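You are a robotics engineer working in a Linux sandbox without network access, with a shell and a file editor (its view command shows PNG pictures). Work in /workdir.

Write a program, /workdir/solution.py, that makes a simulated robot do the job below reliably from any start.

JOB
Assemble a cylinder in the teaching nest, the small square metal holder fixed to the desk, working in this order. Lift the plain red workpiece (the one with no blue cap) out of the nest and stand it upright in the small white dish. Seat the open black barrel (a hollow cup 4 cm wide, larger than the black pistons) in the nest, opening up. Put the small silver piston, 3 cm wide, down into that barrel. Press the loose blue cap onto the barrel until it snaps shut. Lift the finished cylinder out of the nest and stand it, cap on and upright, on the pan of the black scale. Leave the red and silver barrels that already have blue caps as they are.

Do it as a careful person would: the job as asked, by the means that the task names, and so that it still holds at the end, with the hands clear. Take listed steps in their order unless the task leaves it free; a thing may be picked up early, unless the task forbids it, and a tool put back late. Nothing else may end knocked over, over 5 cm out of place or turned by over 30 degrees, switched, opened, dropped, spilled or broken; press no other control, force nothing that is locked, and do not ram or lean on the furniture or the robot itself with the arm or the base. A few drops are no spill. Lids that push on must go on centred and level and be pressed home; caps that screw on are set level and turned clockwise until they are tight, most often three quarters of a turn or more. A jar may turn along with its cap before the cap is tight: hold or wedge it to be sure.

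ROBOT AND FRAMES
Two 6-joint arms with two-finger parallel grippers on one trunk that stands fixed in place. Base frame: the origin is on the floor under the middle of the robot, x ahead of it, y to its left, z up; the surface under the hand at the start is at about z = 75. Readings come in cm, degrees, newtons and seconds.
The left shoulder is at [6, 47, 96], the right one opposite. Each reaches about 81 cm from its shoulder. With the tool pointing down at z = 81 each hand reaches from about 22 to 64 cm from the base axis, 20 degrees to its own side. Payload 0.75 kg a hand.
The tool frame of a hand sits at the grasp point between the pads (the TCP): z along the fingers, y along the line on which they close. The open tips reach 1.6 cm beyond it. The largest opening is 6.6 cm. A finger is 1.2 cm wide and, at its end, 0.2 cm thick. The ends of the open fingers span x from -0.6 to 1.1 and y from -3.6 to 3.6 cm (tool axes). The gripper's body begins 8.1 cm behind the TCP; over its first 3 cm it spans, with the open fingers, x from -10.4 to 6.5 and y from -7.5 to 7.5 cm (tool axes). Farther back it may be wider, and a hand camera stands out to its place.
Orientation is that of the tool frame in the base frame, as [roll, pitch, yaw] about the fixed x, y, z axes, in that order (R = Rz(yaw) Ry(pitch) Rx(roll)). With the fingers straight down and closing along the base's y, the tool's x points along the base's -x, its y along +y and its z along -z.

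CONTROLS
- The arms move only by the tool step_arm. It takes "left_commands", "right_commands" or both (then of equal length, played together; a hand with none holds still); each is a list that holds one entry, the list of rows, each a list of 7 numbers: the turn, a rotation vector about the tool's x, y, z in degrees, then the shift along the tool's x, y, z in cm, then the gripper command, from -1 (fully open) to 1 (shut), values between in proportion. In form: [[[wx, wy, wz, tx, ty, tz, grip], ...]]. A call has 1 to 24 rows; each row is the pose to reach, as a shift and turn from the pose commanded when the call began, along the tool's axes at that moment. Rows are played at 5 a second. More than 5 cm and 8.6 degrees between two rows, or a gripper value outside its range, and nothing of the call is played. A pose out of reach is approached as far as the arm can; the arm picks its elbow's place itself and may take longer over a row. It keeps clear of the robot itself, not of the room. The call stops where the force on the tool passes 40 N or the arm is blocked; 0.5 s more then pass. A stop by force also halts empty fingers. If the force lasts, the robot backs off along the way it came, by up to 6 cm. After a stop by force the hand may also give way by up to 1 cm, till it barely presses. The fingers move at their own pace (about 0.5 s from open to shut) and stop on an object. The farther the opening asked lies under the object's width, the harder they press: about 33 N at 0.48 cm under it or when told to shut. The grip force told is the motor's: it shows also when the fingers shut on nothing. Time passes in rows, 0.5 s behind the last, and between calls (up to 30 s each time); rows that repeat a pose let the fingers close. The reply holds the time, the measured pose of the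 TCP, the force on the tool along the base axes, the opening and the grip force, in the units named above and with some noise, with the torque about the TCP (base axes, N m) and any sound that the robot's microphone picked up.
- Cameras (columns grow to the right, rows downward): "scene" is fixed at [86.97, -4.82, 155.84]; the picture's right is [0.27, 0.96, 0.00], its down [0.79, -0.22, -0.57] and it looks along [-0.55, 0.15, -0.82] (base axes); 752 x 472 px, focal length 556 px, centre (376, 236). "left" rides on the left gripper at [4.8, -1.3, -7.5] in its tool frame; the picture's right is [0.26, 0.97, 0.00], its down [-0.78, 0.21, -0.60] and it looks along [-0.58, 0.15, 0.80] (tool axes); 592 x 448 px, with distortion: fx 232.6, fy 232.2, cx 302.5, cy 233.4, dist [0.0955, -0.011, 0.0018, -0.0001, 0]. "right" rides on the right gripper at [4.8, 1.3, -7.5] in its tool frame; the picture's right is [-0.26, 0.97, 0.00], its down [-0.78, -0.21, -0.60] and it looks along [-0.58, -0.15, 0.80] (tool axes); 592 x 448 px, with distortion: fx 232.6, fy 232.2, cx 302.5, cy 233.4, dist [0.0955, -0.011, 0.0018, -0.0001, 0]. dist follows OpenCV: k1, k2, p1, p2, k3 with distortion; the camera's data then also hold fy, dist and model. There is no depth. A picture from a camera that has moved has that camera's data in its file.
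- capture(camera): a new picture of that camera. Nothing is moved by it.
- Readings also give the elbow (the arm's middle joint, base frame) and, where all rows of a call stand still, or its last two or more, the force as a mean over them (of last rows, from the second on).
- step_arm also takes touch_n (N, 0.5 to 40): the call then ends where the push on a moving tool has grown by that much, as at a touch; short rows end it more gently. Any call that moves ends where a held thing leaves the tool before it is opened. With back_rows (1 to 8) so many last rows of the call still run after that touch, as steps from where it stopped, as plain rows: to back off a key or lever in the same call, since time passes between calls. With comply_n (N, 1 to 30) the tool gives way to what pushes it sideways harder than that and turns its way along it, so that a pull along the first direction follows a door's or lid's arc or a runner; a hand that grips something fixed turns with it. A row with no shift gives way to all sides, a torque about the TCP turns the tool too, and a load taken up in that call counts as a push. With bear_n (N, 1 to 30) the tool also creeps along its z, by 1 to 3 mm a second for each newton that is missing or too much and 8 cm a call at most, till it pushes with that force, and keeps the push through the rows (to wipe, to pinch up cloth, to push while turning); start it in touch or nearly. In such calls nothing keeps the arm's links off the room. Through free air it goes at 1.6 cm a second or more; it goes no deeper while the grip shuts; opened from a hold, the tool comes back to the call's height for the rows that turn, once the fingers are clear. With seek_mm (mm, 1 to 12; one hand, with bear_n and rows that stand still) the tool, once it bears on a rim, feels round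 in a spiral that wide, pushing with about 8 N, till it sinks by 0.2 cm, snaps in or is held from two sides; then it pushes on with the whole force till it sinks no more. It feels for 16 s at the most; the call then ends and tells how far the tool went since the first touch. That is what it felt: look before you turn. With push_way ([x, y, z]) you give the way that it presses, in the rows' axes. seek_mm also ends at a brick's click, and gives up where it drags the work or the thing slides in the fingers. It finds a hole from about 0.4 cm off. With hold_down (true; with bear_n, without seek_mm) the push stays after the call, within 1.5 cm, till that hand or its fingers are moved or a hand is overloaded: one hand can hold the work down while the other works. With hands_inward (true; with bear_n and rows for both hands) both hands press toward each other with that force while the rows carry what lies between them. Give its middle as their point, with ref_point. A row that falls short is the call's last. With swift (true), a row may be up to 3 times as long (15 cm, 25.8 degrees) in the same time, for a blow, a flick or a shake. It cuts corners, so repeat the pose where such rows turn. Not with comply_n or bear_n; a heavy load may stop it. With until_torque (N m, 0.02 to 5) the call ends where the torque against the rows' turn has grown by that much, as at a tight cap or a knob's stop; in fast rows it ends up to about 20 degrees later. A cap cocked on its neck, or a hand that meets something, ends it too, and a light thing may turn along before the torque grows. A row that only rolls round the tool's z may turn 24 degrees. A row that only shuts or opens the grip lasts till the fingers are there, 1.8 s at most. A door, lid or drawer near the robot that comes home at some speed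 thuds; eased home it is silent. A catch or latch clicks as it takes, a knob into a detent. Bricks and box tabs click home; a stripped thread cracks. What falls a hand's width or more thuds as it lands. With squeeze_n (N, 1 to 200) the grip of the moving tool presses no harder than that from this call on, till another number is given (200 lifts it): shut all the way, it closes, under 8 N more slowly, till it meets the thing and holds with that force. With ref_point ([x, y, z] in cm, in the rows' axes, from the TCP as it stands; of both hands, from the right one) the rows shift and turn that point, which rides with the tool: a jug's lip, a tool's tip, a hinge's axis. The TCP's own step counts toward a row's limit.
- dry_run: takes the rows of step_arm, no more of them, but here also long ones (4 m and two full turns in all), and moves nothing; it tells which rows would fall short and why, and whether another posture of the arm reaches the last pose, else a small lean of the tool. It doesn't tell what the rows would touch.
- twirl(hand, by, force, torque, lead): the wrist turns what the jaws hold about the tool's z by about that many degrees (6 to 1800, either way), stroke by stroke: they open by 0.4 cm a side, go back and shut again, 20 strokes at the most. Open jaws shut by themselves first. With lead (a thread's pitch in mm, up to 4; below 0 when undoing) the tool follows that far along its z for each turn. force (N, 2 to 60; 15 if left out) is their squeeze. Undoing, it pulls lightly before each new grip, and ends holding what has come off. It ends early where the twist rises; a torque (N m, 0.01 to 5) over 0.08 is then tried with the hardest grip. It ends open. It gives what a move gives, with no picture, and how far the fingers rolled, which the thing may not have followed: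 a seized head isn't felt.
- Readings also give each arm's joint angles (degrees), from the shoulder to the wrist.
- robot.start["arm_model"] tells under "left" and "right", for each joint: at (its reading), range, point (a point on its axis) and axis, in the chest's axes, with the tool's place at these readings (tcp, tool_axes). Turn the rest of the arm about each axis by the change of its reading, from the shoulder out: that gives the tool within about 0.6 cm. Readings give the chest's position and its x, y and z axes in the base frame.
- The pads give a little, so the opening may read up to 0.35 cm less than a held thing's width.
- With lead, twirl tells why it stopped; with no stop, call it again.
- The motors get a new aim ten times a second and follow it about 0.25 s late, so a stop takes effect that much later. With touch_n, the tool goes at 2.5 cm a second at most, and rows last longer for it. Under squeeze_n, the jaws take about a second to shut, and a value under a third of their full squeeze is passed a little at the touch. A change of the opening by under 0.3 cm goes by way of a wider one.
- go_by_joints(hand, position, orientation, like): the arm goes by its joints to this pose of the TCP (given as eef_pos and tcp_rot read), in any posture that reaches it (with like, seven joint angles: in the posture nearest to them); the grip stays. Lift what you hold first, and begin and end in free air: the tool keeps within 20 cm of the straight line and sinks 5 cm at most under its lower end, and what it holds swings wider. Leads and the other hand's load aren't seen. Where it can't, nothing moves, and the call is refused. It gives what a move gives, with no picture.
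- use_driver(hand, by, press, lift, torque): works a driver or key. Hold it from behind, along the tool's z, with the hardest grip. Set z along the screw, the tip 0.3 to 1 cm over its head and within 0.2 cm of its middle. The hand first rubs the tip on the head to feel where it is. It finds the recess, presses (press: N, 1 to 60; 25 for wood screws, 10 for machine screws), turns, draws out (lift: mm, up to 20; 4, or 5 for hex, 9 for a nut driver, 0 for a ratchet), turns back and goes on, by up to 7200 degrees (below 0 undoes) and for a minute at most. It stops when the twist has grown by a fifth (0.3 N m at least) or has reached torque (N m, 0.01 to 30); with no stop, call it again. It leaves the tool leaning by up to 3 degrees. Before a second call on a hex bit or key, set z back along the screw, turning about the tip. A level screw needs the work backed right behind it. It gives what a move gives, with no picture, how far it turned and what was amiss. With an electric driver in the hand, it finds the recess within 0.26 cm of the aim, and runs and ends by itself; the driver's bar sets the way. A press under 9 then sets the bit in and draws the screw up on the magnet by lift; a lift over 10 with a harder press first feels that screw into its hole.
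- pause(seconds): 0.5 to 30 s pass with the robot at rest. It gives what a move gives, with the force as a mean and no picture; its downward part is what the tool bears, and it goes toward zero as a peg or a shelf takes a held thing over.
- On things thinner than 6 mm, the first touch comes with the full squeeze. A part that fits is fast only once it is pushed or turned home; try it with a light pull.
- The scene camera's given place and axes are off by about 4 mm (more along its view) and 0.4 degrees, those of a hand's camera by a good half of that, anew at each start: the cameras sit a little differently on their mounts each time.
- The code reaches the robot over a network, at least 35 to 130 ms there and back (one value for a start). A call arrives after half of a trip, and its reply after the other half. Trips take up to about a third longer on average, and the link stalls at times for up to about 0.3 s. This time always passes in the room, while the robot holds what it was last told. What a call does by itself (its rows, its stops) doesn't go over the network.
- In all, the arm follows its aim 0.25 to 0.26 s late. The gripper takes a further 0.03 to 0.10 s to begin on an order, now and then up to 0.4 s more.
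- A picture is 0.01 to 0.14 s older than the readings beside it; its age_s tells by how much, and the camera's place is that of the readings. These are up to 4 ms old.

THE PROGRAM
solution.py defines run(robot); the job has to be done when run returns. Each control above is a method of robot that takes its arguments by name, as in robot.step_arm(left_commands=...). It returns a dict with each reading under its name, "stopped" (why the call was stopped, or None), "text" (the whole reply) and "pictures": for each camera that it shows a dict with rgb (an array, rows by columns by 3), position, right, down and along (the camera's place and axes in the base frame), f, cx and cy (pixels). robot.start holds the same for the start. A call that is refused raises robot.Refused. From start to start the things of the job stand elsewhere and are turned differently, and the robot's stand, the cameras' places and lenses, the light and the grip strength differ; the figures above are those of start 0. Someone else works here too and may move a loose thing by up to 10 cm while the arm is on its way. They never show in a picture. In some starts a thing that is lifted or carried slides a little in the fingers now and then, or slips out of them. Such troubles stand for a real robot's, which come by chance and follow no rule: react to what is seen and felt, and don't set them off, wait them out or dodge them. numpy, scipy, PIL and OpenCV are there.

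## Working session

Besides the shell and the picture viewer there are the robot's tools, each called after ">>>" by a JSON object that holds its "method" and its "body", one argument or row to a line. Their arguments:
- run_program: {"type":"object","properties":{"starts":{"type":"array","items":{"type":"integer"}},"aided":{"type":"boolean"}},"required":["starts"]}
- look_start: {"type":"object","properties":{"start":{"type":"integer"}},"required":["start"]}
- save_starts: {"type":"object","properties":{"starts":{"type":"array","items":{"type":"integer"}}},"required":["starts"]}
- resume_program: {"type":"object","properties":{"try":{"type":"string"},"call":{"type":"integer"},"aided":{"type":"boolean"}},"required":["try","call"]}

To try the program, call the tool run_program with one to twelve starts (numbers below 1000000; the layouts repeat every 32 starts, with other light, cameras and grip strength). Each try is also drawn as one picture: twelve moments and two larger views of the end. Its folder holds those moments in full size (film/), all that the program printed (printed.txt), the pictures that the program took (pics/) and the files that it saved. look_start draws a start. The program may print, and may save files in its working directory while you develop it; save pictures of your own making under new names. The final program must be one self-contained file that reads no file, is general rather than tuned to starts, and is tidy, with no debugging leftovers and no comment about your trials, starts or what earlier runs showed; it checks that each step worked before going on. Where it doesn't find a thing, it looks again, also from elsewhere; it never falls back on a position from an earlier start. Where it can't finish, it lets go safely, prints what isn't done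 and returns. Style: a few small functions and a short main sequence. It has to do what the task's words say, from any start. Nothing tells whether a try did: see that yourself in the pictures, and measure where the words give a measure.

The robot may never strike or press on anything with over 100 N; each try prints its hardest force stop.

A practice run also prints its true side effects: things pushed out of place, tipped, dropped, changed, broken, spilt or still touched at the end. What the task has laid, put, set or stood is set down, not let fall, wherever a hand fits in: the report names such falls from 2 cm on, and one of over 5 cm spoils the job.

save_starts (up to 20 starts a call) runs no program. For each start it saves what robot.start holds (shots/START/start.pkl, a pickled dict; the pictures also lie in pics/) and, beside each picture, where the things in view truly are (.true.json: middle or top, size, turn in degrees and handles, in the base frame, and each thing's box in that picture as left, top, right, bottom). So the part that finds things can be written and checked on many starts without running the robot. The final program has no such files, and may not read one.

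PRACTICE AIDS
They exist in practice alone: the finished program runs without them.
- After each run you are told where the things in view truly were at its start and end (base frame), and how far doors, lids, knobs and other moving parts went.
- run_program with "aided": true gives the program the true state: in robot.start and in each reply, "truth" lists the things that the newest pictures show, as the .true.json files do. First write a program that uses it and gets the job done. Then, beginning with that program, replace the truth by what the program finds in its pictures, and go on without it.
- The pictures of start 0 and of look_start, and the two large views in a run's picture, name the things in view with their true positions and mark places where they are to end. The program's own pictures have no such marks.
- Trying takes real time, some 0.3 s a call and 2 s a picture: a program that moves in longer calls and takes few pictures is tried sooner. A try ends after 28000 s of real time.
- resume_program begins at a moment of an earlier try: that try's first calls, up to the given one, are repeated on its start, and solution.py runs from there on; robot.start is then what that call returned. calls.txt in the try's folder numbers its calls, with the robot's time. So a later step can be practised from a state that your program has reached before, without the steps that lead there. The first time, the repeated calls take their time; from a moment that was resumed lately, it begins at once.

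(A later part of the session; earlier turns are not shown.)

View /workdir/tmp/m0.png

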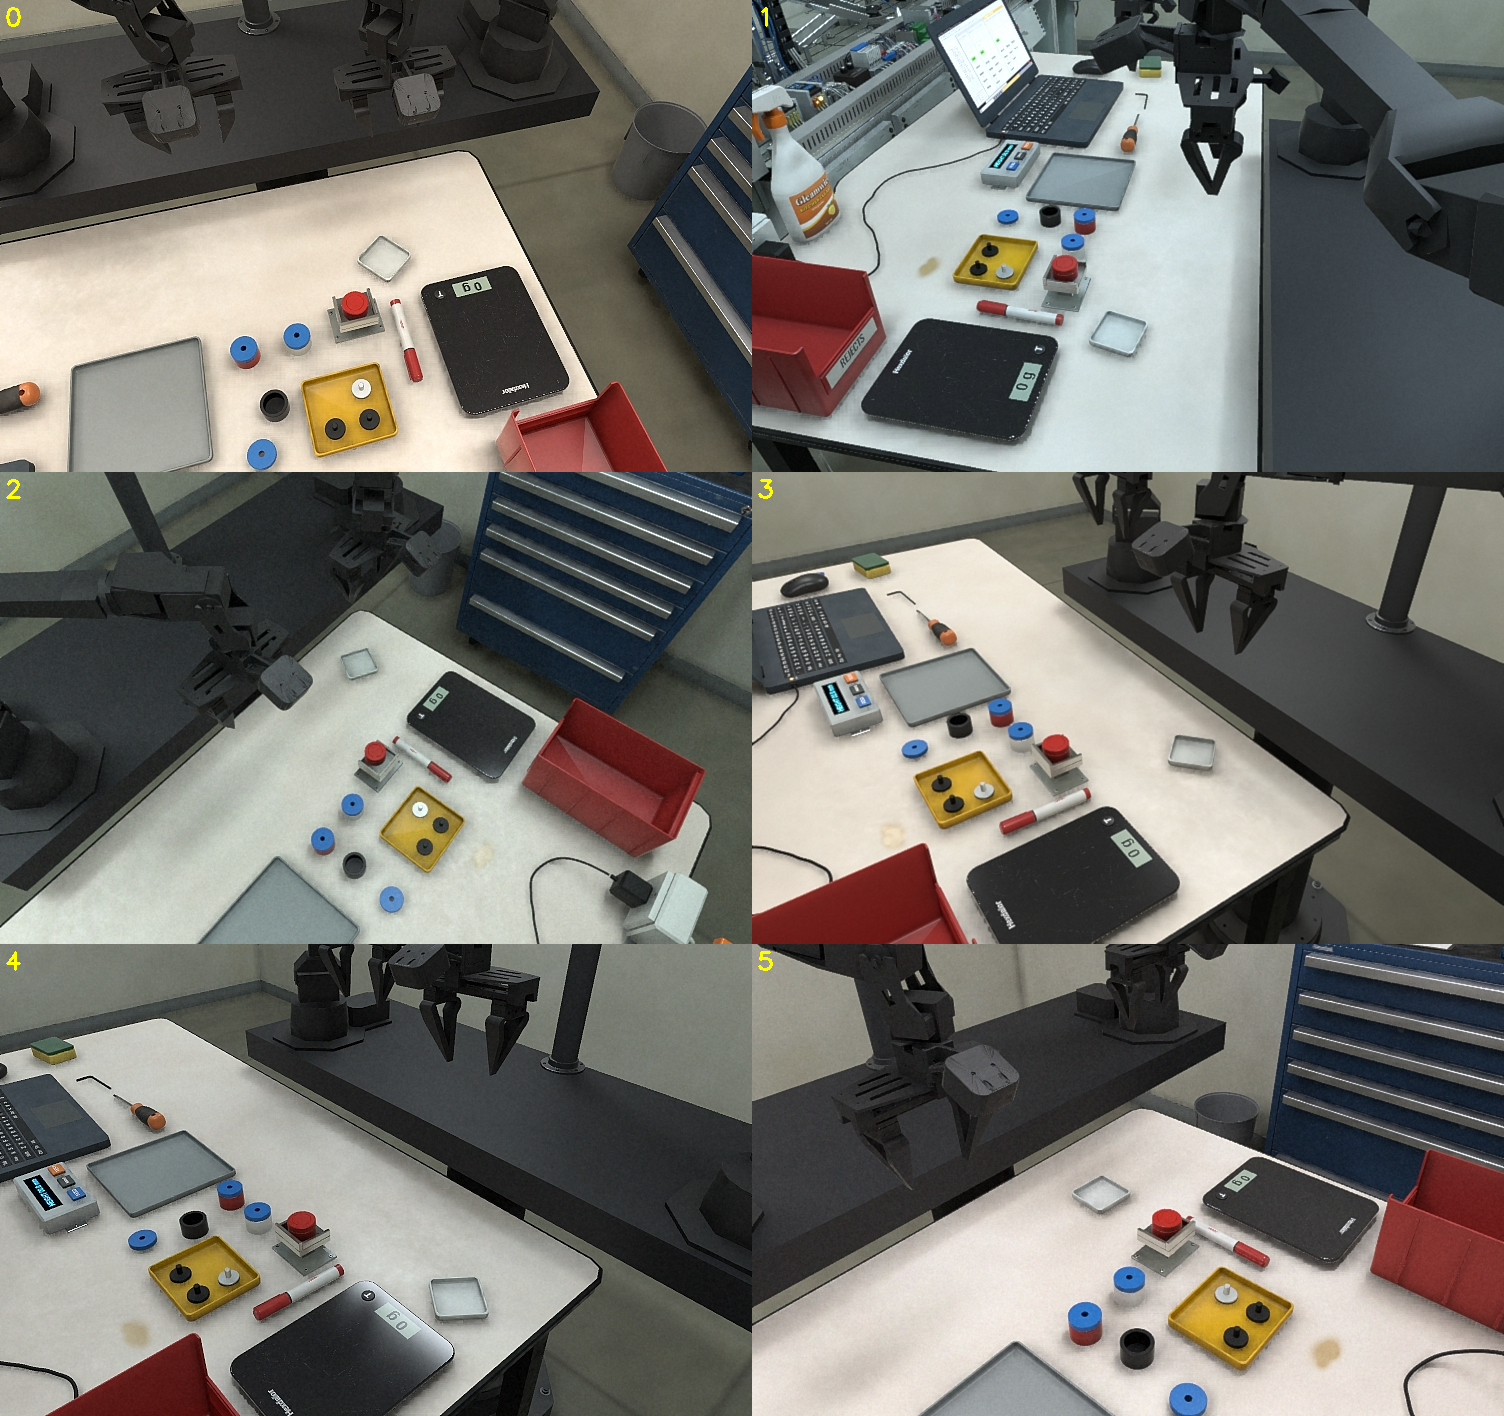

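View /workdir/tmp/m1.png

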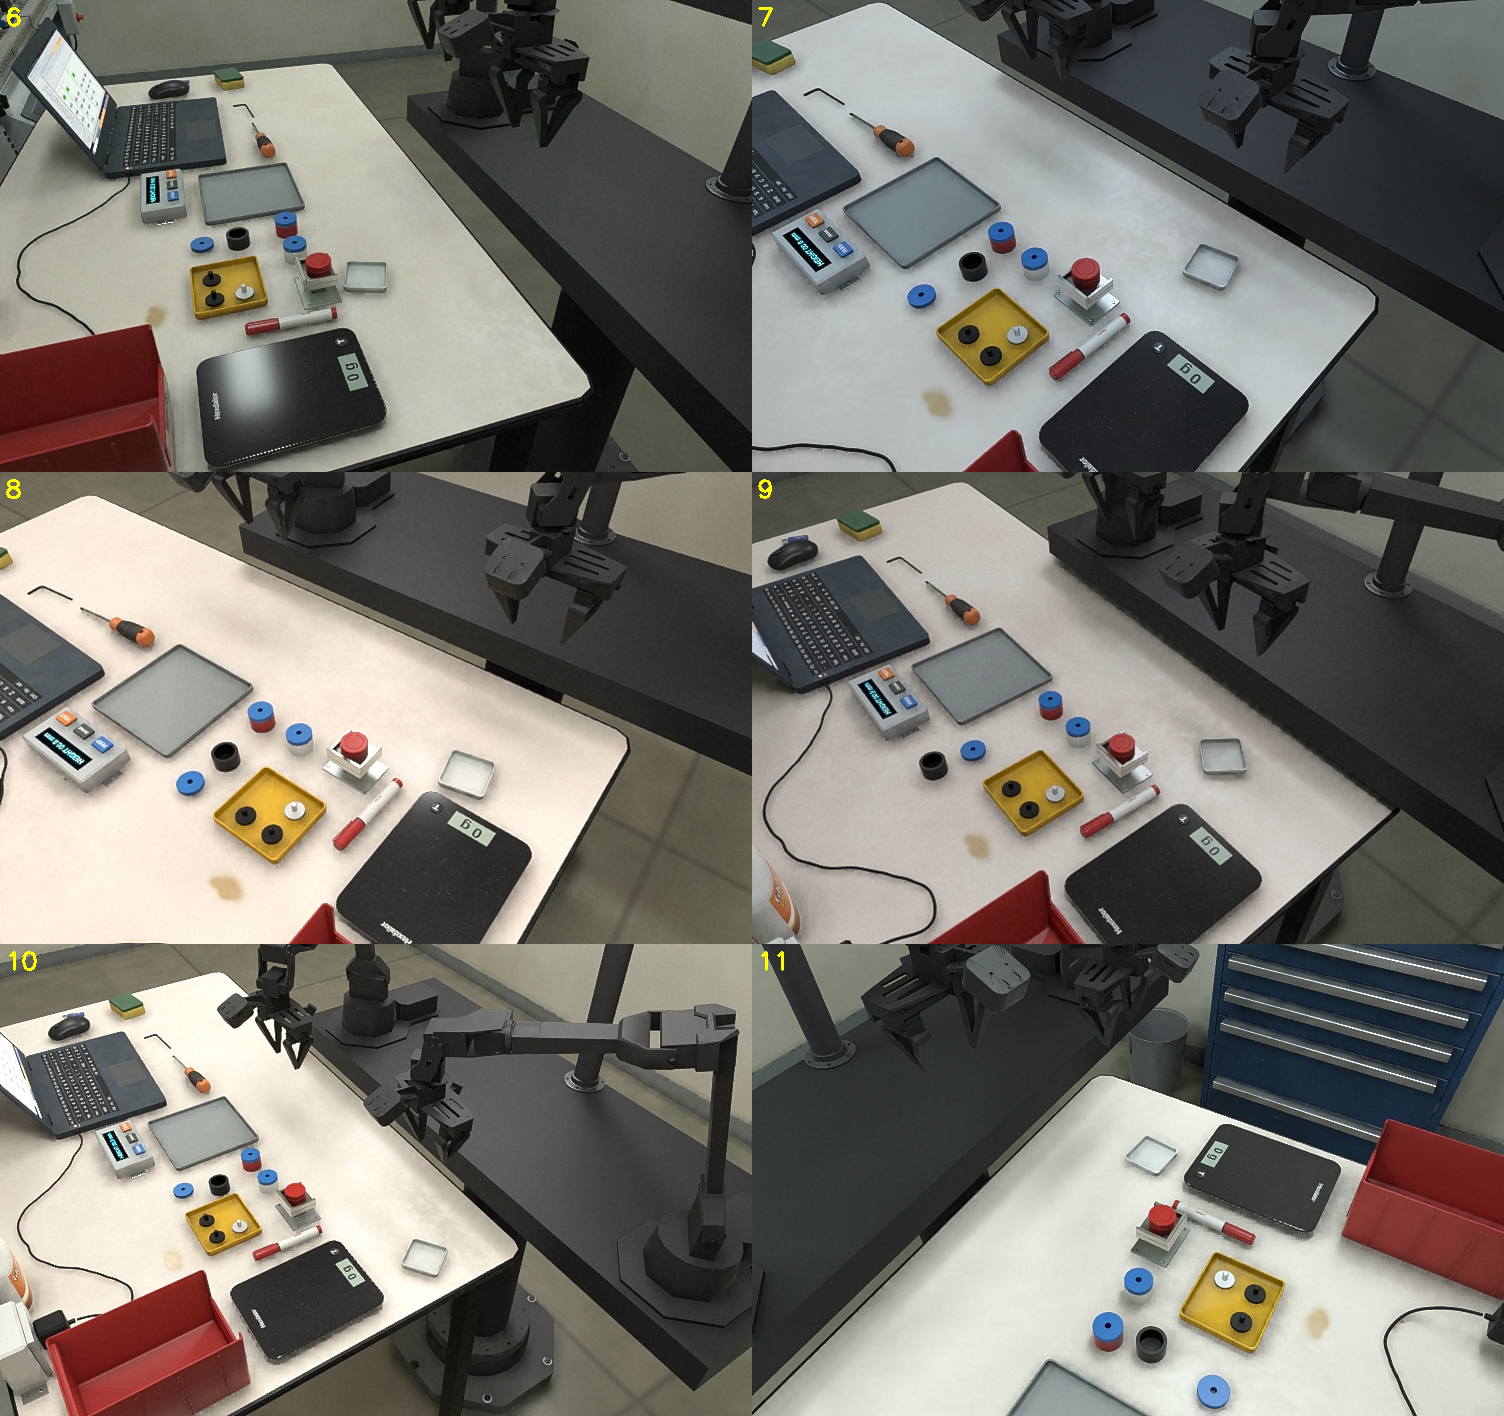

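View /workdir/tmp/m2.png

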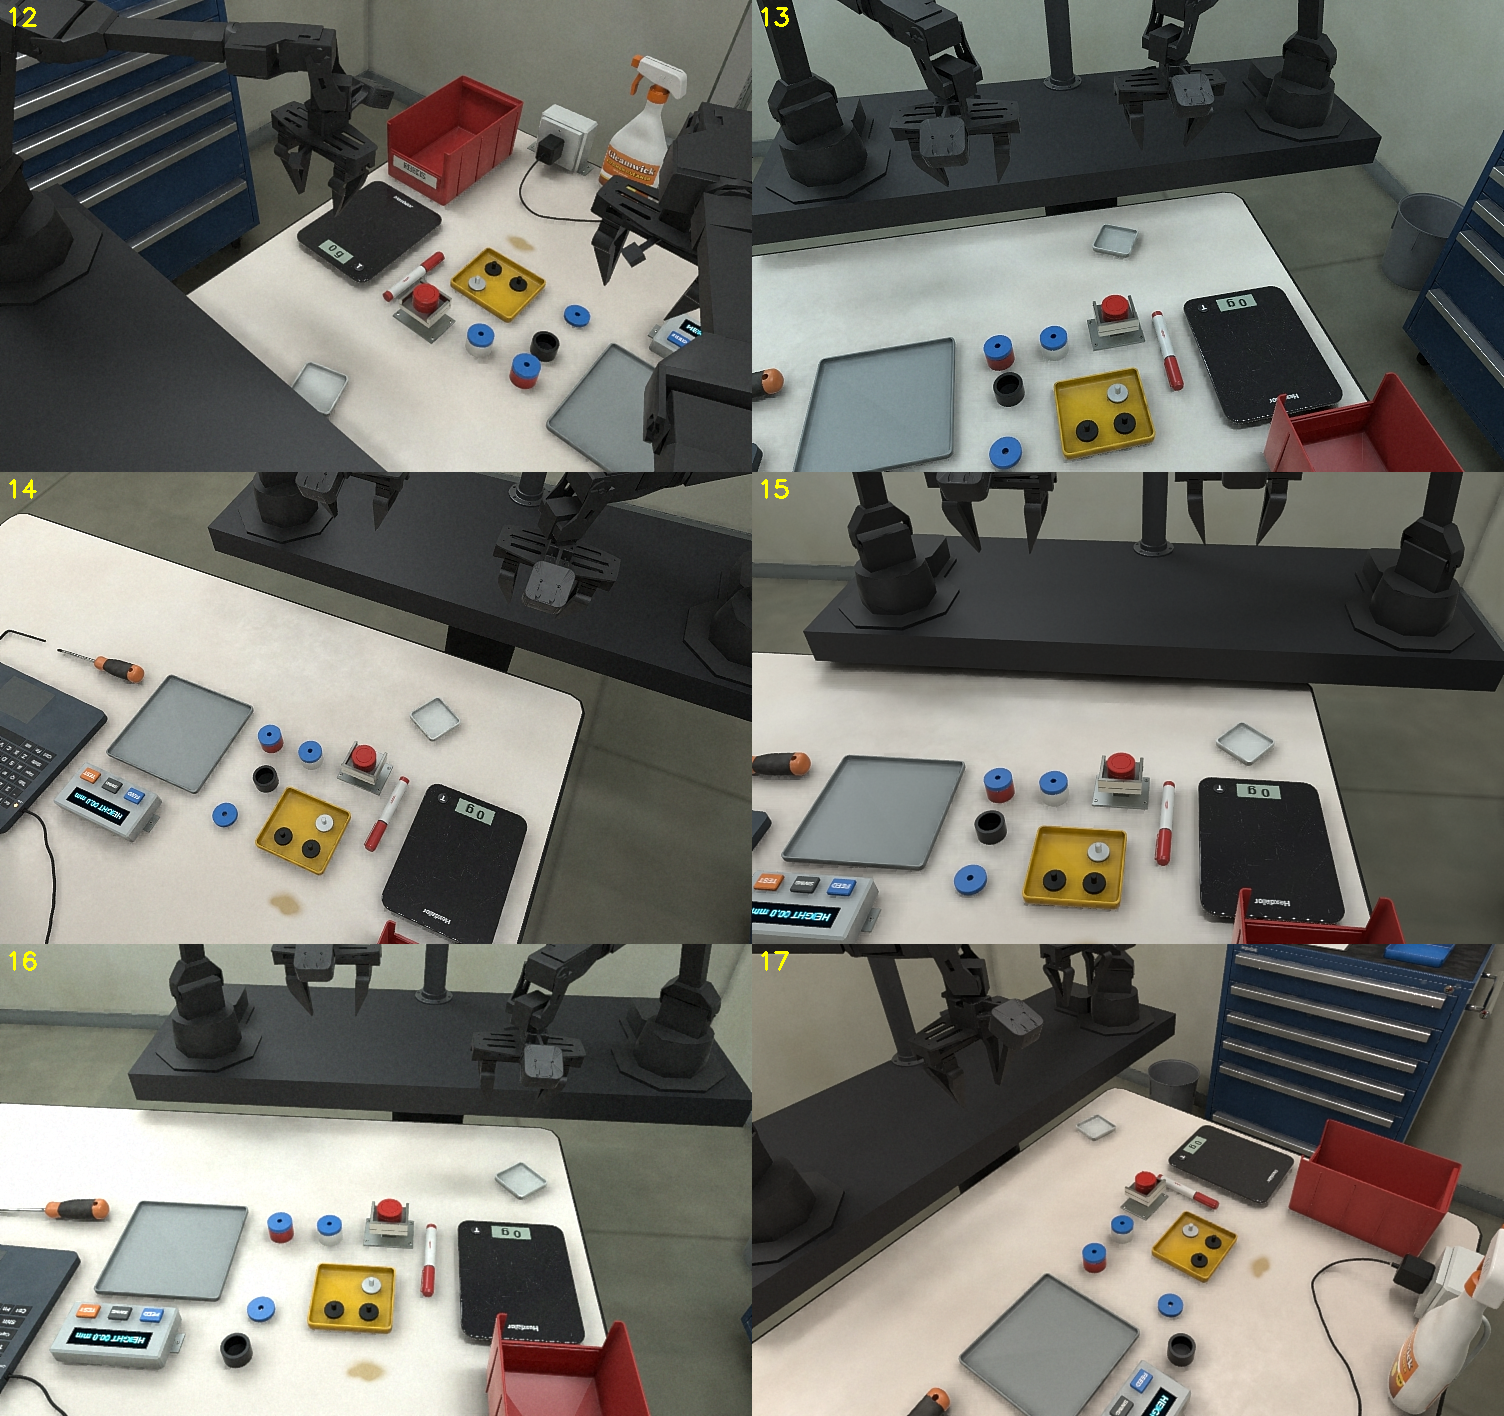

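```bash
cd /workdir && cat > tmp/zoom.py <<'E'
import pickle,sys,cv2,numpy as np,json
def proj(p,P):
    d=np.array(P)-p['position']
    return p['cx']+p['f']*d@p['right']/(d@p['along']), p['cy']+p['f']*d@p['down']/(d@p['along'])
ims=[]
for i in [0,1,3,4,5,6,7,8,9,11,12,13,15,16,17,19]:
    d=pickle.load(open(f'shots/{i}/start.pkl','rb'))
    p=d['pictures']['scene']
    T=json.load(open(f'shots/{i}/pics/000_scene.true.json'))['things']
    n=[t for t in T if 'nest' in t['name']][0]['top']
    u,v=proj(p,n); u=int(u);v=int(v)
    im=cv2.copyMakeBorder(p['rgb'],50,50,50,50,0)[v+50-40:v+50+50,u+50-45:u+50+45,::-1]
    im=cv2.resize(im,None,fx=4,fy=4,interpolation=cv2.INTER_CUBIC)
    cv2.putText(im,str(i),(5,25),0,0.8,(0,255,255),2)
    ims.append(im)
cv2.imwrite('tmp/z.png',np.vstack([np.hstack(ims[k:k+4]) for k in range(0,16,4)]))
E
python3 tmp/zoom.py
```

```text
(no output)
```

View /workdir/tmp/z.png

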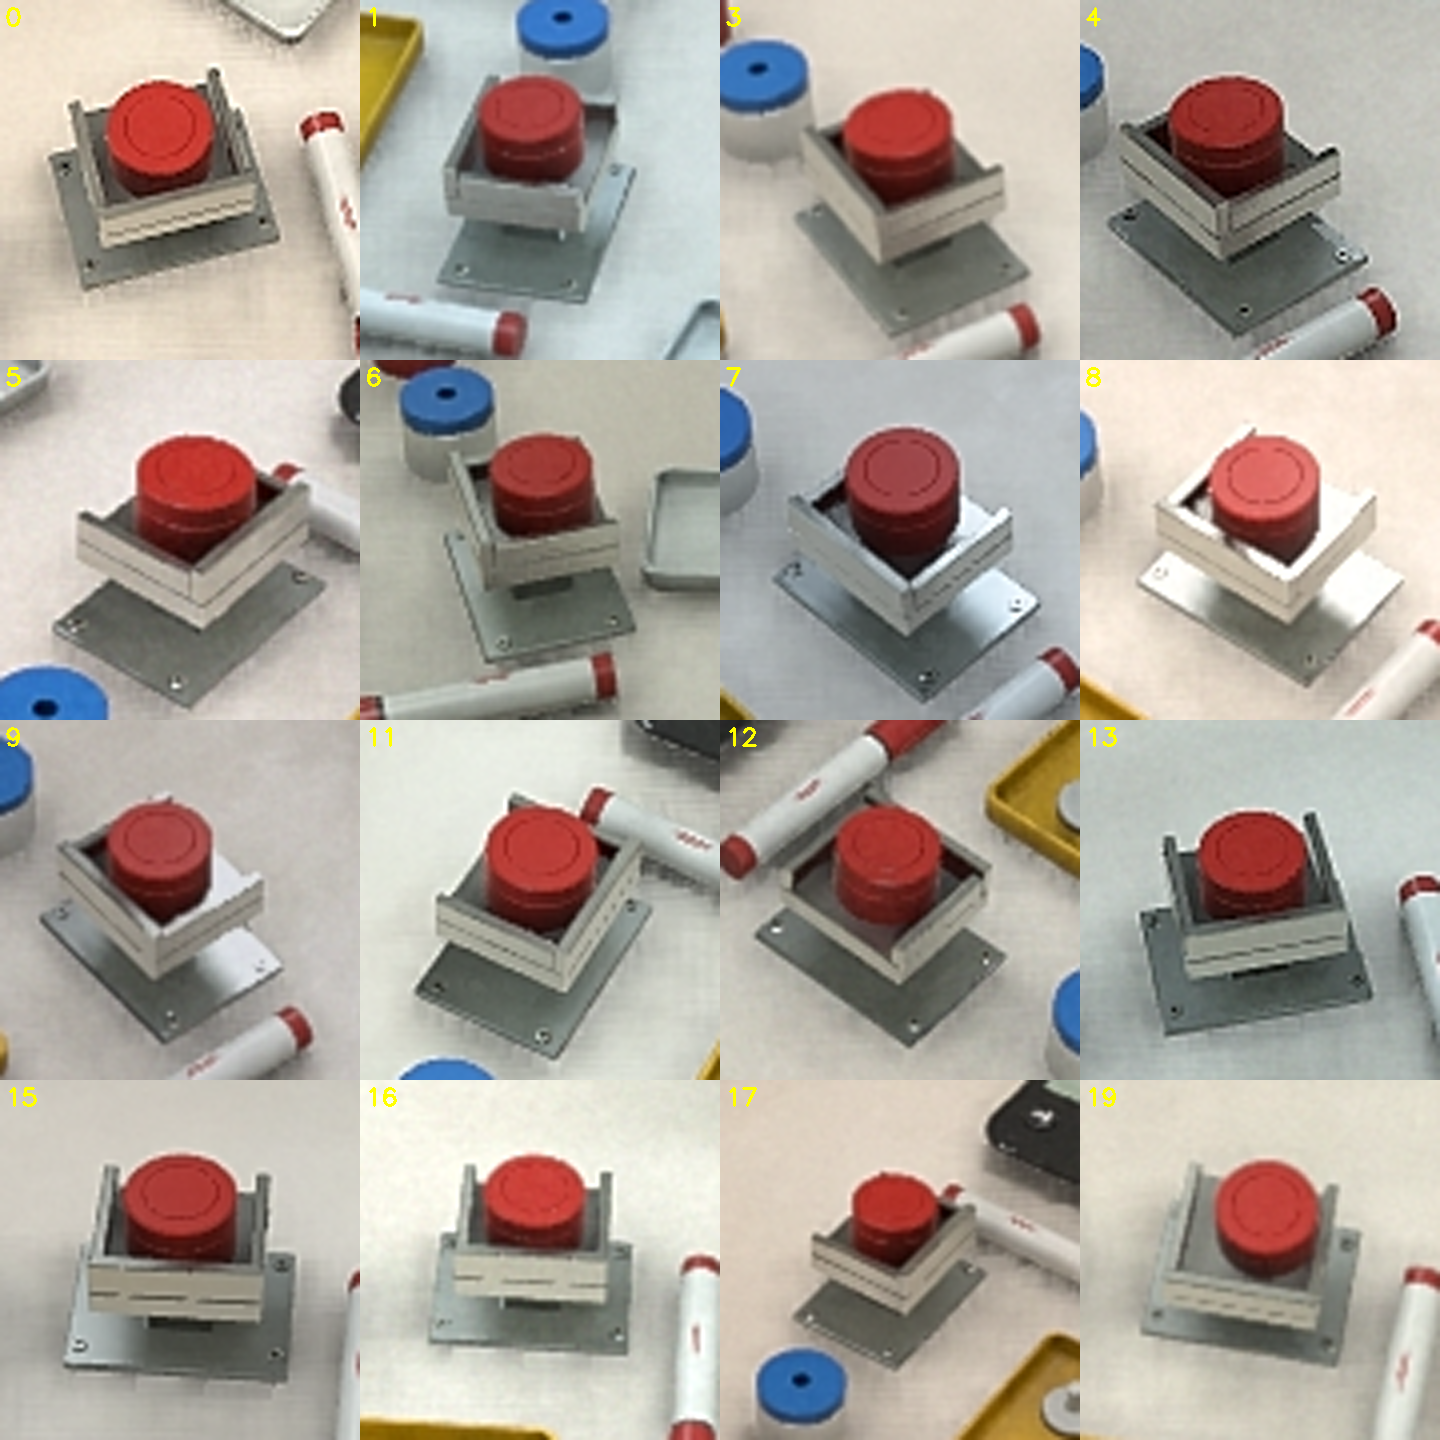

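```bash
cd /workdir && python3 - <<'E'
import json,pickle,numpy as np
for i in range(20):
    seen={}
    for c in ['scene','left','right']:
        for t in json.load(open(f'/workdir/shots/{i}/pics/000_{c}.true.json'))['things']:
            p=t.get('centre') or t.get('top')
            seen[t['name']]=p
    n=np.array(seen['teaching nest on the desk'])
    seen['cap']=n+[16.5,-17.5,0]
    s=''
    for k in ['teaching nest on the desk','white weighing dish','black cylinder barrel','silver piston','cap','parts scale pan']:
        p=np.array(seen[k][:2])
        s+=f" | {k[:8]} L{np.hypot(*(p-[6,47])):.0f} R{np.hypot(*(p-[6,-47])):.0f}"
    d=pickle.load(open(f'/workdir/shots/{i}/start.pkl','rb'))
    print(i,s,d['left_tcp_rot'],d['right_tcp_rot'])
E
python3 - <<'E'
import cv2,pickle,numpy as np
ims=[]
for i,(x,y) in [(1,(330,0)),(12,(200,20)),(7,(400,0)),(10,(300,60)),(5,(40,20)),(6,(400,0))]:
    d=pickle.load(open(f'/workdir/shots/{i}/start.pkl','rb'))
    ims.append(cv2.resize((255*(d['pictures']['scene']['rgb'][y:y+220,x:x+240,::-1]/255.)**0.6).astype('uint8'),None,fx=2,fy=2,interpolation=cv2.INTER_CUBIC))
cv2.imwrite('/workdir/tmp/z.png',np.vstack([np.hstack(ims[:3]),np.hstack(ims[3:])]))
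E
```

```text
0  | teaching L61 R66 | white we L49 R67 | black cy L79 R64 | silver p L70 R72 | cap L85 R68 | parts sc L58 R88 [179.4, -0.5, 179.9] [-179.6, -0.5, -179.9]
1  | teaching L68 R59 | white we L56 R58 | black cy L88 R55 | silver p L77 R66 | cap L92 R63 | parts sc L63 R80 [179.4, -0.3, 179.9] [-179.7, -0.6, 180.0]
2  | teaching L68 R59 | white we L43 R62 | black cy L87 R56 | silver p L77 R66 | cap L92 R63 | parts sc L63 R80 [179.4, -0.5, 179.9] [-179.7, -0.5, 180.0]
3  | teaching L68 R59 | white we L51 R54 | black cy L88 R56 | silver p L77 R66 | cap L92 R63 | parts sc L63 R80 [179.4, -0.4, 179.9] [-179.5, -0.3, -179.9]
4  | teaching L61 R66 | white we L40 R79 | black cy L78 R63 | silver p L70 R72 | cap L85 R68 | parts sc L58 R88 [179.5, -0.4, -180.0] [-179.3, -0.4, -179.9]
5  | teaching L64 R62 | white we L52 R56 | black cy L82 R59 | silver p L74 R69 | cap L89 R65 | parts sc L60 R84 [179.4, -0.4, 179.9] [-179.7, -0.4, -179.9]
6  | teaching L72 R62 | white we L67 R56 | black cy L91 R63 | silver p L81 R70 | cap L96 R68 | parts sc L67 R83 [179.3, -0.4, 179.9] [-179.4, -0.3, 180.0]
7  | teaching L64 R62 | white we L46 R61 | black cy L82 R58 | silver p L74 R69 | cap L89 R65 | parts sc L60 R84 [179.4, -0.5, 179.9] [-179.7, -0.5, -179.8]
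8  | teaching L68 R59 | white we L52 R64 | black cy L88 R58 | silver p L77 R66 | cap L92 R63 | parts sc L63 R80 [179.3, -0.4, 179.9] [-179.7, -0.4, -180.0]
9  | teaching L61 R59 | white we L47 R59 | black cy L90 R66 | silver p L70 R65 | cap L85 R61 | parts sc L56 R81 [179.4, -0.4, 179.9] [-179.5, -0.2, 180.0]
10  | teaching L68 R59 | white we L42 R70 | black cy L86 R59 | silver p L77 R66 | cap L92 R63 | parts sc L63 R80 [179.4, -0.4, 179.9] [-179.6, -0.5, -179.9]
11  | teaching L64 R62 | white we L47 R69 | black cy L81 R58 | silver p L74 R69 | cap L89 R65 | parts sc L60 R84 [179.4, -0.4, 179.9] [-179.4, -0.3, 180.0]
12  | teaching L61 R59 | white we L49 R51 | black cy L80 R53 | silver p L70 R65 | cap L85 R61 | parts sc L56 R81 [179.3, -0.6, 179.9] [-179.6, -0.6, -179.9]
13  | teaching L64 R62 | white we L50 R54 | black cy L82 R58 | silver p L74 R69 | cap L89 R65 | parts sc L60 R84 [179.4, -0.4, 179.9] [-179.5, -0.4, -179.9]
14  | teaching L72 R62 | white we L57 R58 | black cy L88 R62 | silver p L81 R70 | cap L96 R68 | parts sc L67 R83 [179.3, -0.4, -180.0] [-179.4, -0.4, -179.9]
15  | teaching L61 R59 | white we L40 R69 | black cy L80 R54 | silver p L70 R65 | cap L85 R61 | parts sc L56 R81 [179.5, -0.4, 179.9] [-179.5, -0.2, -180.0]
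16  | teaching L68 R59 | white we L42 R69 | black cy L98 R69 | silver p L77 R66 | cap L92 R63 | parts sc L63 R80 [179.5, -0.7, 179.9] [-179.5, -0.4, -179.9]
17  | teaching L64 R62 | white we L40 R62 | black cy L97 R68 | silver p L74 R69 | cap L89 R65 | parts sc L60 R84 [179.4, -0.3, -180.0] [-179.6, -0.4, -180.0]
18  | teaching L64 R62 | white we L41 R72 | black cy L81 R59 | silver p L74 R69 | cap L89 R65 | parts sc L60 R84 [179.4, -0.5, 179.9] [-179.5, -0.5, 180.0]
19  | teaching L57 R63 | white we L38 R66 | black cy L78 R57 | silver p L67 R69 | cap L81 R63 | parts sc L53 R85 [179.5, -0.5, 179.9] [-179.4, -0.5, 180.0]
```

View /workdir/tmp/z.png

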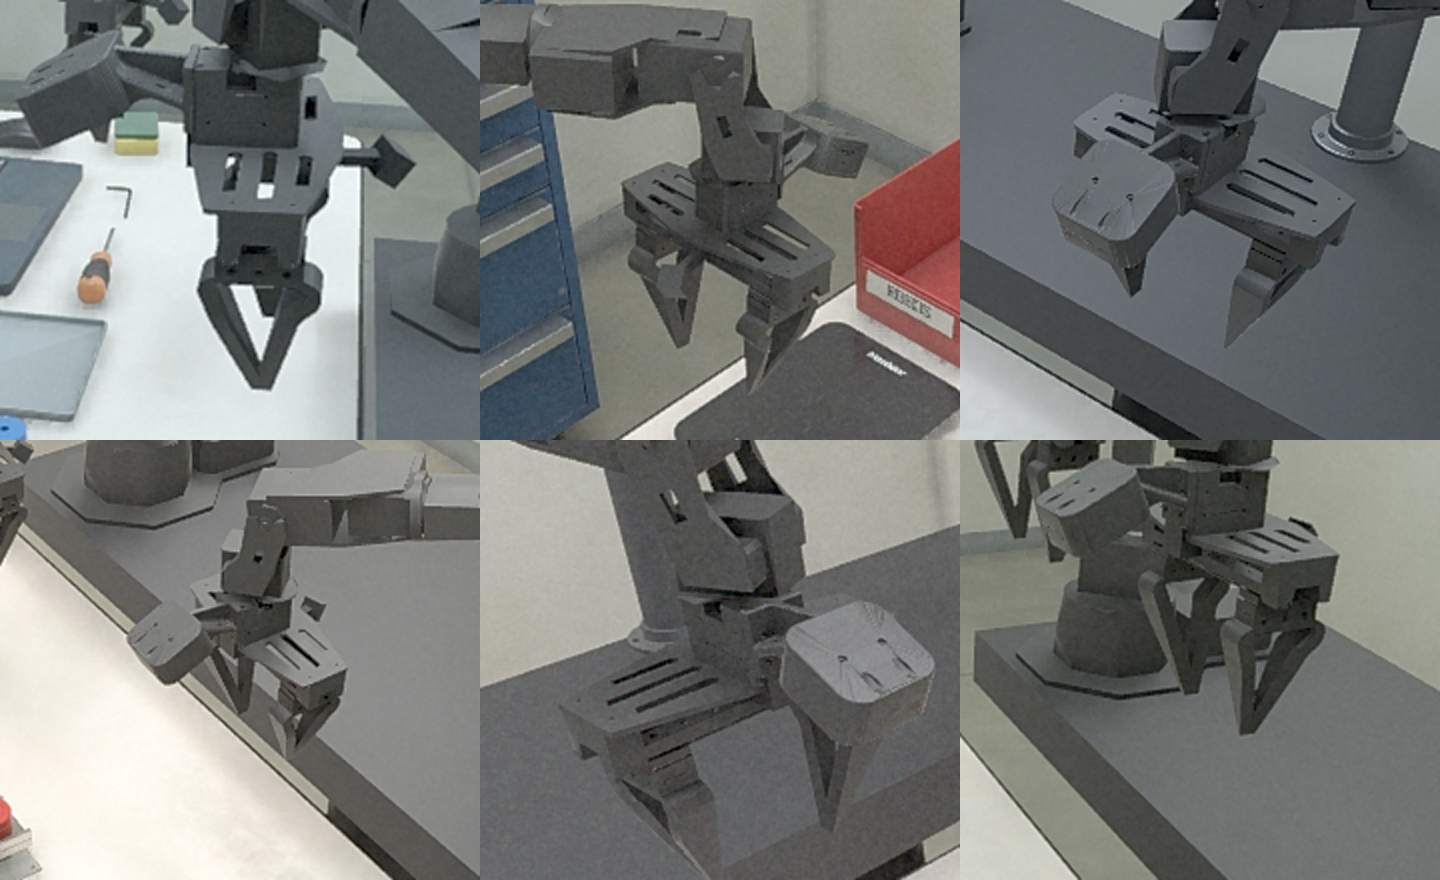

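```bash
cd /workdir && mkdir -p dev && cat > dev/base.py <<'E'
import pickle, time
import numpy as np
from scipy.spatial.transform import Rotation as Rot, Slerp

SH = {"left": np.array([6., 47., 96.]), "right": np.array([6., -47., 96.])}
LOG = []

def frame(az, lean, flip=False):
    a, t = np.radians(az), np.radians(lean)
    out = np.array([np.cos(a), np.sin(a), 0])
    z = out * np.sin(t) + np.array([0, 0, -np.cos(t)])
    y = np.array([-np.sin(a), np.cos(a), 0])
    if flip: y = -y
    return np.column_stack([np.cross(y, z), y, z])

def azim(hand, p):
    d = np.asarray(p)[:2] - SH[hand][:2]
    return np.degrees(np.arctan2(d[1], d[0]))

class Arm:
    def __init__(s, robot, hand):
        s.robot, s.hand = robot, hand
        s.read(robot.start)
        s.cp, s.cR = s.p.copy(), s.R.copy()
        s.grip = -1.0
    def read(s, r):
        s.r = r
        s.p = np.array(r[s.hand + "_eef_pos"], float)
        s.R = Rot.from_euler("xyz", r[s.hand + "_tcp_rot"], degrees=True).as_matrix()
    def play(s, poses, tag="", **kw):
        rows = []
        for p, R in poses:
            rows.append([*Rot.from_matrix(s.cR.T @ R).as_rotvec(degrees=True), *(s.cR.T @ (p - s.cp)), s.grip])
        rows = [[float(v) for v in r] for r in rows]
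        t = time.time()
        r = s.robot.step_arm(**{s.hand + "_commands": [rows]}, **kw)
        s.read(r)
        s.cp, s.cR = np.array(poses[-1][0], float), poses[-1][1]
        LOG.append(dict(tag=tag, hand=s.hand, cp=s.cp.copy(), cR=s.cR.copy(), r=dict(r), dt=time.time() - t))
        return r
    def go(s, p, R=None, step=3.0, hold=0, tag="", **kw):
        p = np.array(p, float); R = s.cR if R is None else R
        ang = np.degrees(Rot.from_matrix(s.cR.T @ R).magnitude())
        n = max(1, int(np.ceil(max(np.linalg.norm(p - s.cp) / step, ang / 7))))
        sl = Slerp([0, 1], Rot.from_matrix([s.cR, R]))
        poses = [(s.cp + (p - s.cp) * k / n, sl(k / n).as_matrix()) for k in range(1, n + 1)] + [(p, R)] * hold
        for k in range(0, len(poses), 24):
            r = s.play(poses[k:k + 24], tag, **kw)
            if r["stopped"]: break
        return r
    def show(s, tag=""):
        r = s.r
        print(tag, "cmd", s.cp.round(2), "err", (s.p - s.cp).round(2), "rot", Rot.from_matrix(s.cR.T @ s.R).as_rotvec(degrees=True).round(1),
              "J", r[s.hand + "_joint angles"], "F", r[s.hand + "_ft_force"], "gap", r[s.hand + "_finger_gap"], r["stopped"])

def snap(robot, cam, tag):
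    t = time.time()
    r = robot.capture(camera=cam)
    LOG.append(dict(tag=tag, cam=cam, r=dict(r), dt=time.time() - t))
    return r

def save():
    pickle.dump(LOG, open("log.pkl", "wb"))

def thing(r, name, key="centre"):
    return [np.array(t[key]) for t in r["truth"] if t["name"] == name and key in t]
E
cat > dev/e1.py <<'E'
def run(robot):
    print(robot.start.keys())
    print(str(robot.start["truth"])[:600])
    nest = np.array([48.5, -1.5, 78.8])
    a = Arm(robot, "right")
    R = frame(azim("right", nest), 35)
    r = a.go(nest + [0, 0, 14], R)
    print(r.keys(), r["pictures"].keys(), r["text"])
    a.show("over")
    r = snap(robot, "right", "over"); print(r.keys(), r["text"])
    for dz in (9, 6):
        a.go(nest + [0, 0, dz], R); a.show("dz")
        snap(robot, "right", f"dz{dz}")
    snap(robot, "scene", "dz6")
    out = np.array([np.cos(np.radians(azim("right", nest))), np.sin(np.radians(azim("right", nest))), 0])
    side = R[:, 1]
    p0 = a.cp.copy()
    for name, d in (("side", side), ("out", out), ("up", np.array([0, 0, 1.]))):
        for k in (1, 2, 3, 4, 5, 6, 4, 2, 0):
            a.go(p0 + d * 0.2 * k, R); a.show(f"{name}{k}")
            if k in (6, 0): snap(robot, "right", f"{name}{k}")
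    for name, p in (("piston", [59.7, -3.5, 83]), ("cap", [65, -19, 81]), ("barrel", [56.8, -17.6, 84])):
        p = np.array(p)
        R = frame(azim("right", p), 35)
        a.go(a.cp * [1, 1, 0] + [0, 0, 89]); a.go(p * [1, 1, 0] + [0, 0, 89], R); a.show(name)
        snap(robot, "right", name + "hi")
        a.go(p, R); a.show(name)
        snap(robot, "right", name)
    a.go(a.cp + [0, 0, 10])
    print([round(l["dt"], 2) for l in LOG])
    save()
E
cat dev/base.py dev/e1.py > solution.py
```

```text
(no output)
```

>>> {"method": "run_program", "body": {
  "starts": [5],
  "aided": true
}}

```text
start 5: the program ran to its end; ended at 37 s after 56 calls; force stops 0; side effects: none; picture: runs/002_start5/film.png
truly, at the start (base frame, cm): red workpiece middle [48.5, -1.5, 80.0], turned -90.0 degrees; white weighing dish top [32.9, 2.2, 75.2], turned -94.0 degrees; black cylinder barrel middle [56.8, -17.6, 76.2], turned -97.0 degrees; teaching nest on the desk top [48.5, -1.5, 78.8], turned -90.0 degrees; silver piston middle [59.7, -3.5, 76.4], turned -90.0 degrees; black cylinder barrel top [56.8, -17.6, 75.3], turned -97.0 degrees; parts scale pan top [58.8, 18.0, 76.8], turned -90.0 degrees; blue barrel cap middle [50.0, -19.0, 77.8], turned -90.0 degrees; red cylinder barrel middle [50.0, -19.0, 76.2], turned -90.0 degrees; blue barrel cap middle [50.0, -11.0, 77.8], turned -90.0 degrees; white weighing dish middle [32.9, 2.2, 75.6], turned -94.0 degrees; parts scale tare button middle [48.4, 12.5, 76.9], slid to -0.0 (shut 0.0, open 0.2); grey workpiece pallet middle [54.5, -35.0, 75.6], turned -90.0 degrees; silver cylinder barrel middle [50.0, -11.0, 76.2], turned -90.0 degrees; marker pen middle [54.0, 5.0, 75.9], turned -2.0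 degrees; parts scale middle [57.0, 18.0, 75.9], turned -90.0 degrees
truly, at the end (base frame, cm): red workpiece middle [48.5, -1.5, 80.0], turned -90.0 degrees; white weighing dish top [32.9, 2.2, 75.2], turned -94.0 degrees; black cylinder barrel middle [56.8, -17.6, 76.2], turned -97.0 degrees; teaching nest on the desk top [48.5, -1.5, 78.8], turned -90.0 degrees; silver piston middle [59.7, -3.5, 76.4], turned -90.0 degrees; black cylinder barrel top [56.8, -17.6, 75.3], turned -97.0 degrees; parts scale pan top [58.8, 18.0, 76.8], turned -90.0 degrees; blue barrel cap middle [50.0, -19.0, 77.8], turned -90.0 degrees; blue barrel cap middle [50.0, -11.0, 77.8], turned -90.0 degrees; red cylinder barrel middle [50.0, -19.0, 76.2], turned -90.0 degrees; blue barrel cap middle [65.0, -19.0, 75.5], turned -90.0 degrees; silver cylinder barrel middle [50.0, -11.0, 76.2], turned -90.0 degrees; black piston middle [64.3, -8.5, 76.4], turned -90.0 degrees; yellow piston tray middle [62.0, -6.0, 75.8], turned -90.0 degrees; black piston middle [64.3, -3.5, 76.4], turned -90.0 degrees; feed key middle [68.9, -33.0, 78.4], slid to -0.0 (shut 0.0, open 0.2)
truly, parts that move: parts scale tare button slides from 0 (shut) to 2 (open) mm: -0 at the start, -0 to -0 on the way, -0 at the end; feed key slides from 0 (shut) to 2 (open) mm: -0 at the start, -0 to -0 on the way, -0 at the end
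] err [-0.22 -0.24 -2.02] rot [ 0.3  1.9 -0.4] J [47.1, 42.6, 0.0, 76.0, -1.0, 28.3, 0.6] F [9.1, 10.9, -7.3] gap 6.6 None
up2 cmd [48.5 -1.5 85.2] err [-0.24 -0.26 -2.21] rot [ 0.3  1.9 -0.4] J [47.1, 42.6, 0.0, 76.0, -1.0, 28.4, 0.6] F [8.6, 10.0, -8.1] gap 6.6 None
up3 cmd [48.5 -1.5 85.4] err [-0.22 -0.3  -2.25] rot [ 0.3  2.  -0.4] J [47.1, 42.4, 0.0, 76.0, -1.0, 28.7, 0.6] F [8.8, 9.3, -8.2] gap 6.6 None
up4 cmd [48.5 -1.5 85.6] err [-0.27 -0.32 -2.19] rot [ 0.3  2.  -0.4] J [47.1, 42.0, 0.0, 76.0, -1.0, 29.0, 0.6] F [8.9, 8.7, -8.0] gap 6.6 None
up5 cmd [48.5 -1.5 85.8] err [-0.33 -0.39 -2.42] rot [ 0.4  2.3 -0.4] J [47.1, 42.0, 0.0, 76.0, -1.0, 29.3, 0.6] F [2.8, 3.6, -8.9] gap 6.6 None
up6 cmd [48.5 -1.5 86. ] err [-0.33 -0.4  -2.53] rot [ 0.4  2.4 -0.3] J [47.1, 41.9, 0.0, 76.0, -1.0, 29.6, 0.6] F [0.4, 1.5, -8.9] gap 6.6 None
up4 cmd [48.5 -1.5 85.6] err [-0.28 -0.39 -2.07] rot [ 0.4  2.3 -0.3] J [47.1, 41.9, 0.0, 76.0, -1.0, 29.5, 0.6] F [6.3, 7.3, -4.8] gap 6.6 None
up2 cmd [48.5 -1.5 85.2] err [-0.22 -0.28 -1.57] rot [ 0.4  1.9 -0.3] J [47.1, 41.9, 0.0, 76.0, -1.0, 29.1, 0.6] F [4.9, 5.5, -2.5] gap 6.6 None
up0 cmd [48.5 -1.5 84.8] err [-0.09 -0.15 -1.05] rot [ 0.4  1.2 -0.3] J [47.1, 41.8, 0.0, 76.0, -1.0, 28.4, 0.6] F [10.9, 11.1, -1.4] gap 6.6 None
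piston cmd [59.7 -3.5 89. ] err [-0.21 -0.16  0.18] rot [-0.  -0.  -0.3] J [39.0, 53.3, 0.0, 43.7, 0.0, 48.1, -0.3] F [-22.2, -18.3, -1.2] gap 6.6 None
piston cmd [59.7 -3.5 83. ] err [ 0.01 -0.04  0.6 ] rot [ 0.1 -0.2 -0.2] J [39.0, 57.3, 0.0, 46.6, -0.1, 40.9, -0.2] F [4.3, 3.5, 5.1] gap 6.6 None
cap cmd [ 65. -19.  89.] err [-0.35  0.05 -2.21] rot [-0.1  2.3 -0.1] J [25.6, 45.7, 0.0, 61.8, 0.0, 39.8, -0.1] F [25.0, 12.7, -4.5] gap 6.6 None
cap cmd [ 65. -19.  81.] err [0.06 0.19 0.76] rot [-0.2 -0.1 -0.2] J [25.5, 49.9, 0.0, 65.1, 0.2, 30.0, -0.2] F [3.6, 2.0, 4.8] gap 6.6 None
barrel cmd [ 56.8 -17.6  89. ] err [ 0.2  -0.25 -1.81] rot [0.  2.1 0.3] J [29.7, 33.0, 0.0, 84.7, 0.4, 29.4, -0.4] F [18.5, 9.9, -3.8] gap 6.6 None
barrel cmd [ 56.8 -17.6  84. ] err [0.44 0.07 0.82] rot [ 0.  -0.3  0.3] J [29.9, 35.2, 0.0, 87.0, 0.2, 22.6, -0.1] F [4.5, 0.7, 5.5] gap 6.6 None
[2.63, 1.32, 1.11, 1.18, 0.7, 1.0, 0.73, 0.75, 0.91, 0.64, 0.63, 0.66, 0.79, 1.07, 0.91, 1.27, 0.71, 1.13, 0.82, 0.84, 0.84, 0.85, 0.83, 1.5, 1.01, 0.65, 0.7, 0.72, 1.09, 0.71, 0.87, 0.73, 1.47, 0.86, 0.89, 1.09, 0.63, 0.67, 0.63, 1.22, 1.1, 2.07, 1.13, 0.82, 0.94, 1.08, 1.66, 1.6, 0.99, 1.35, 1.36, 1.11, 1.2, 1.27, 1.19, 1.56]
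```

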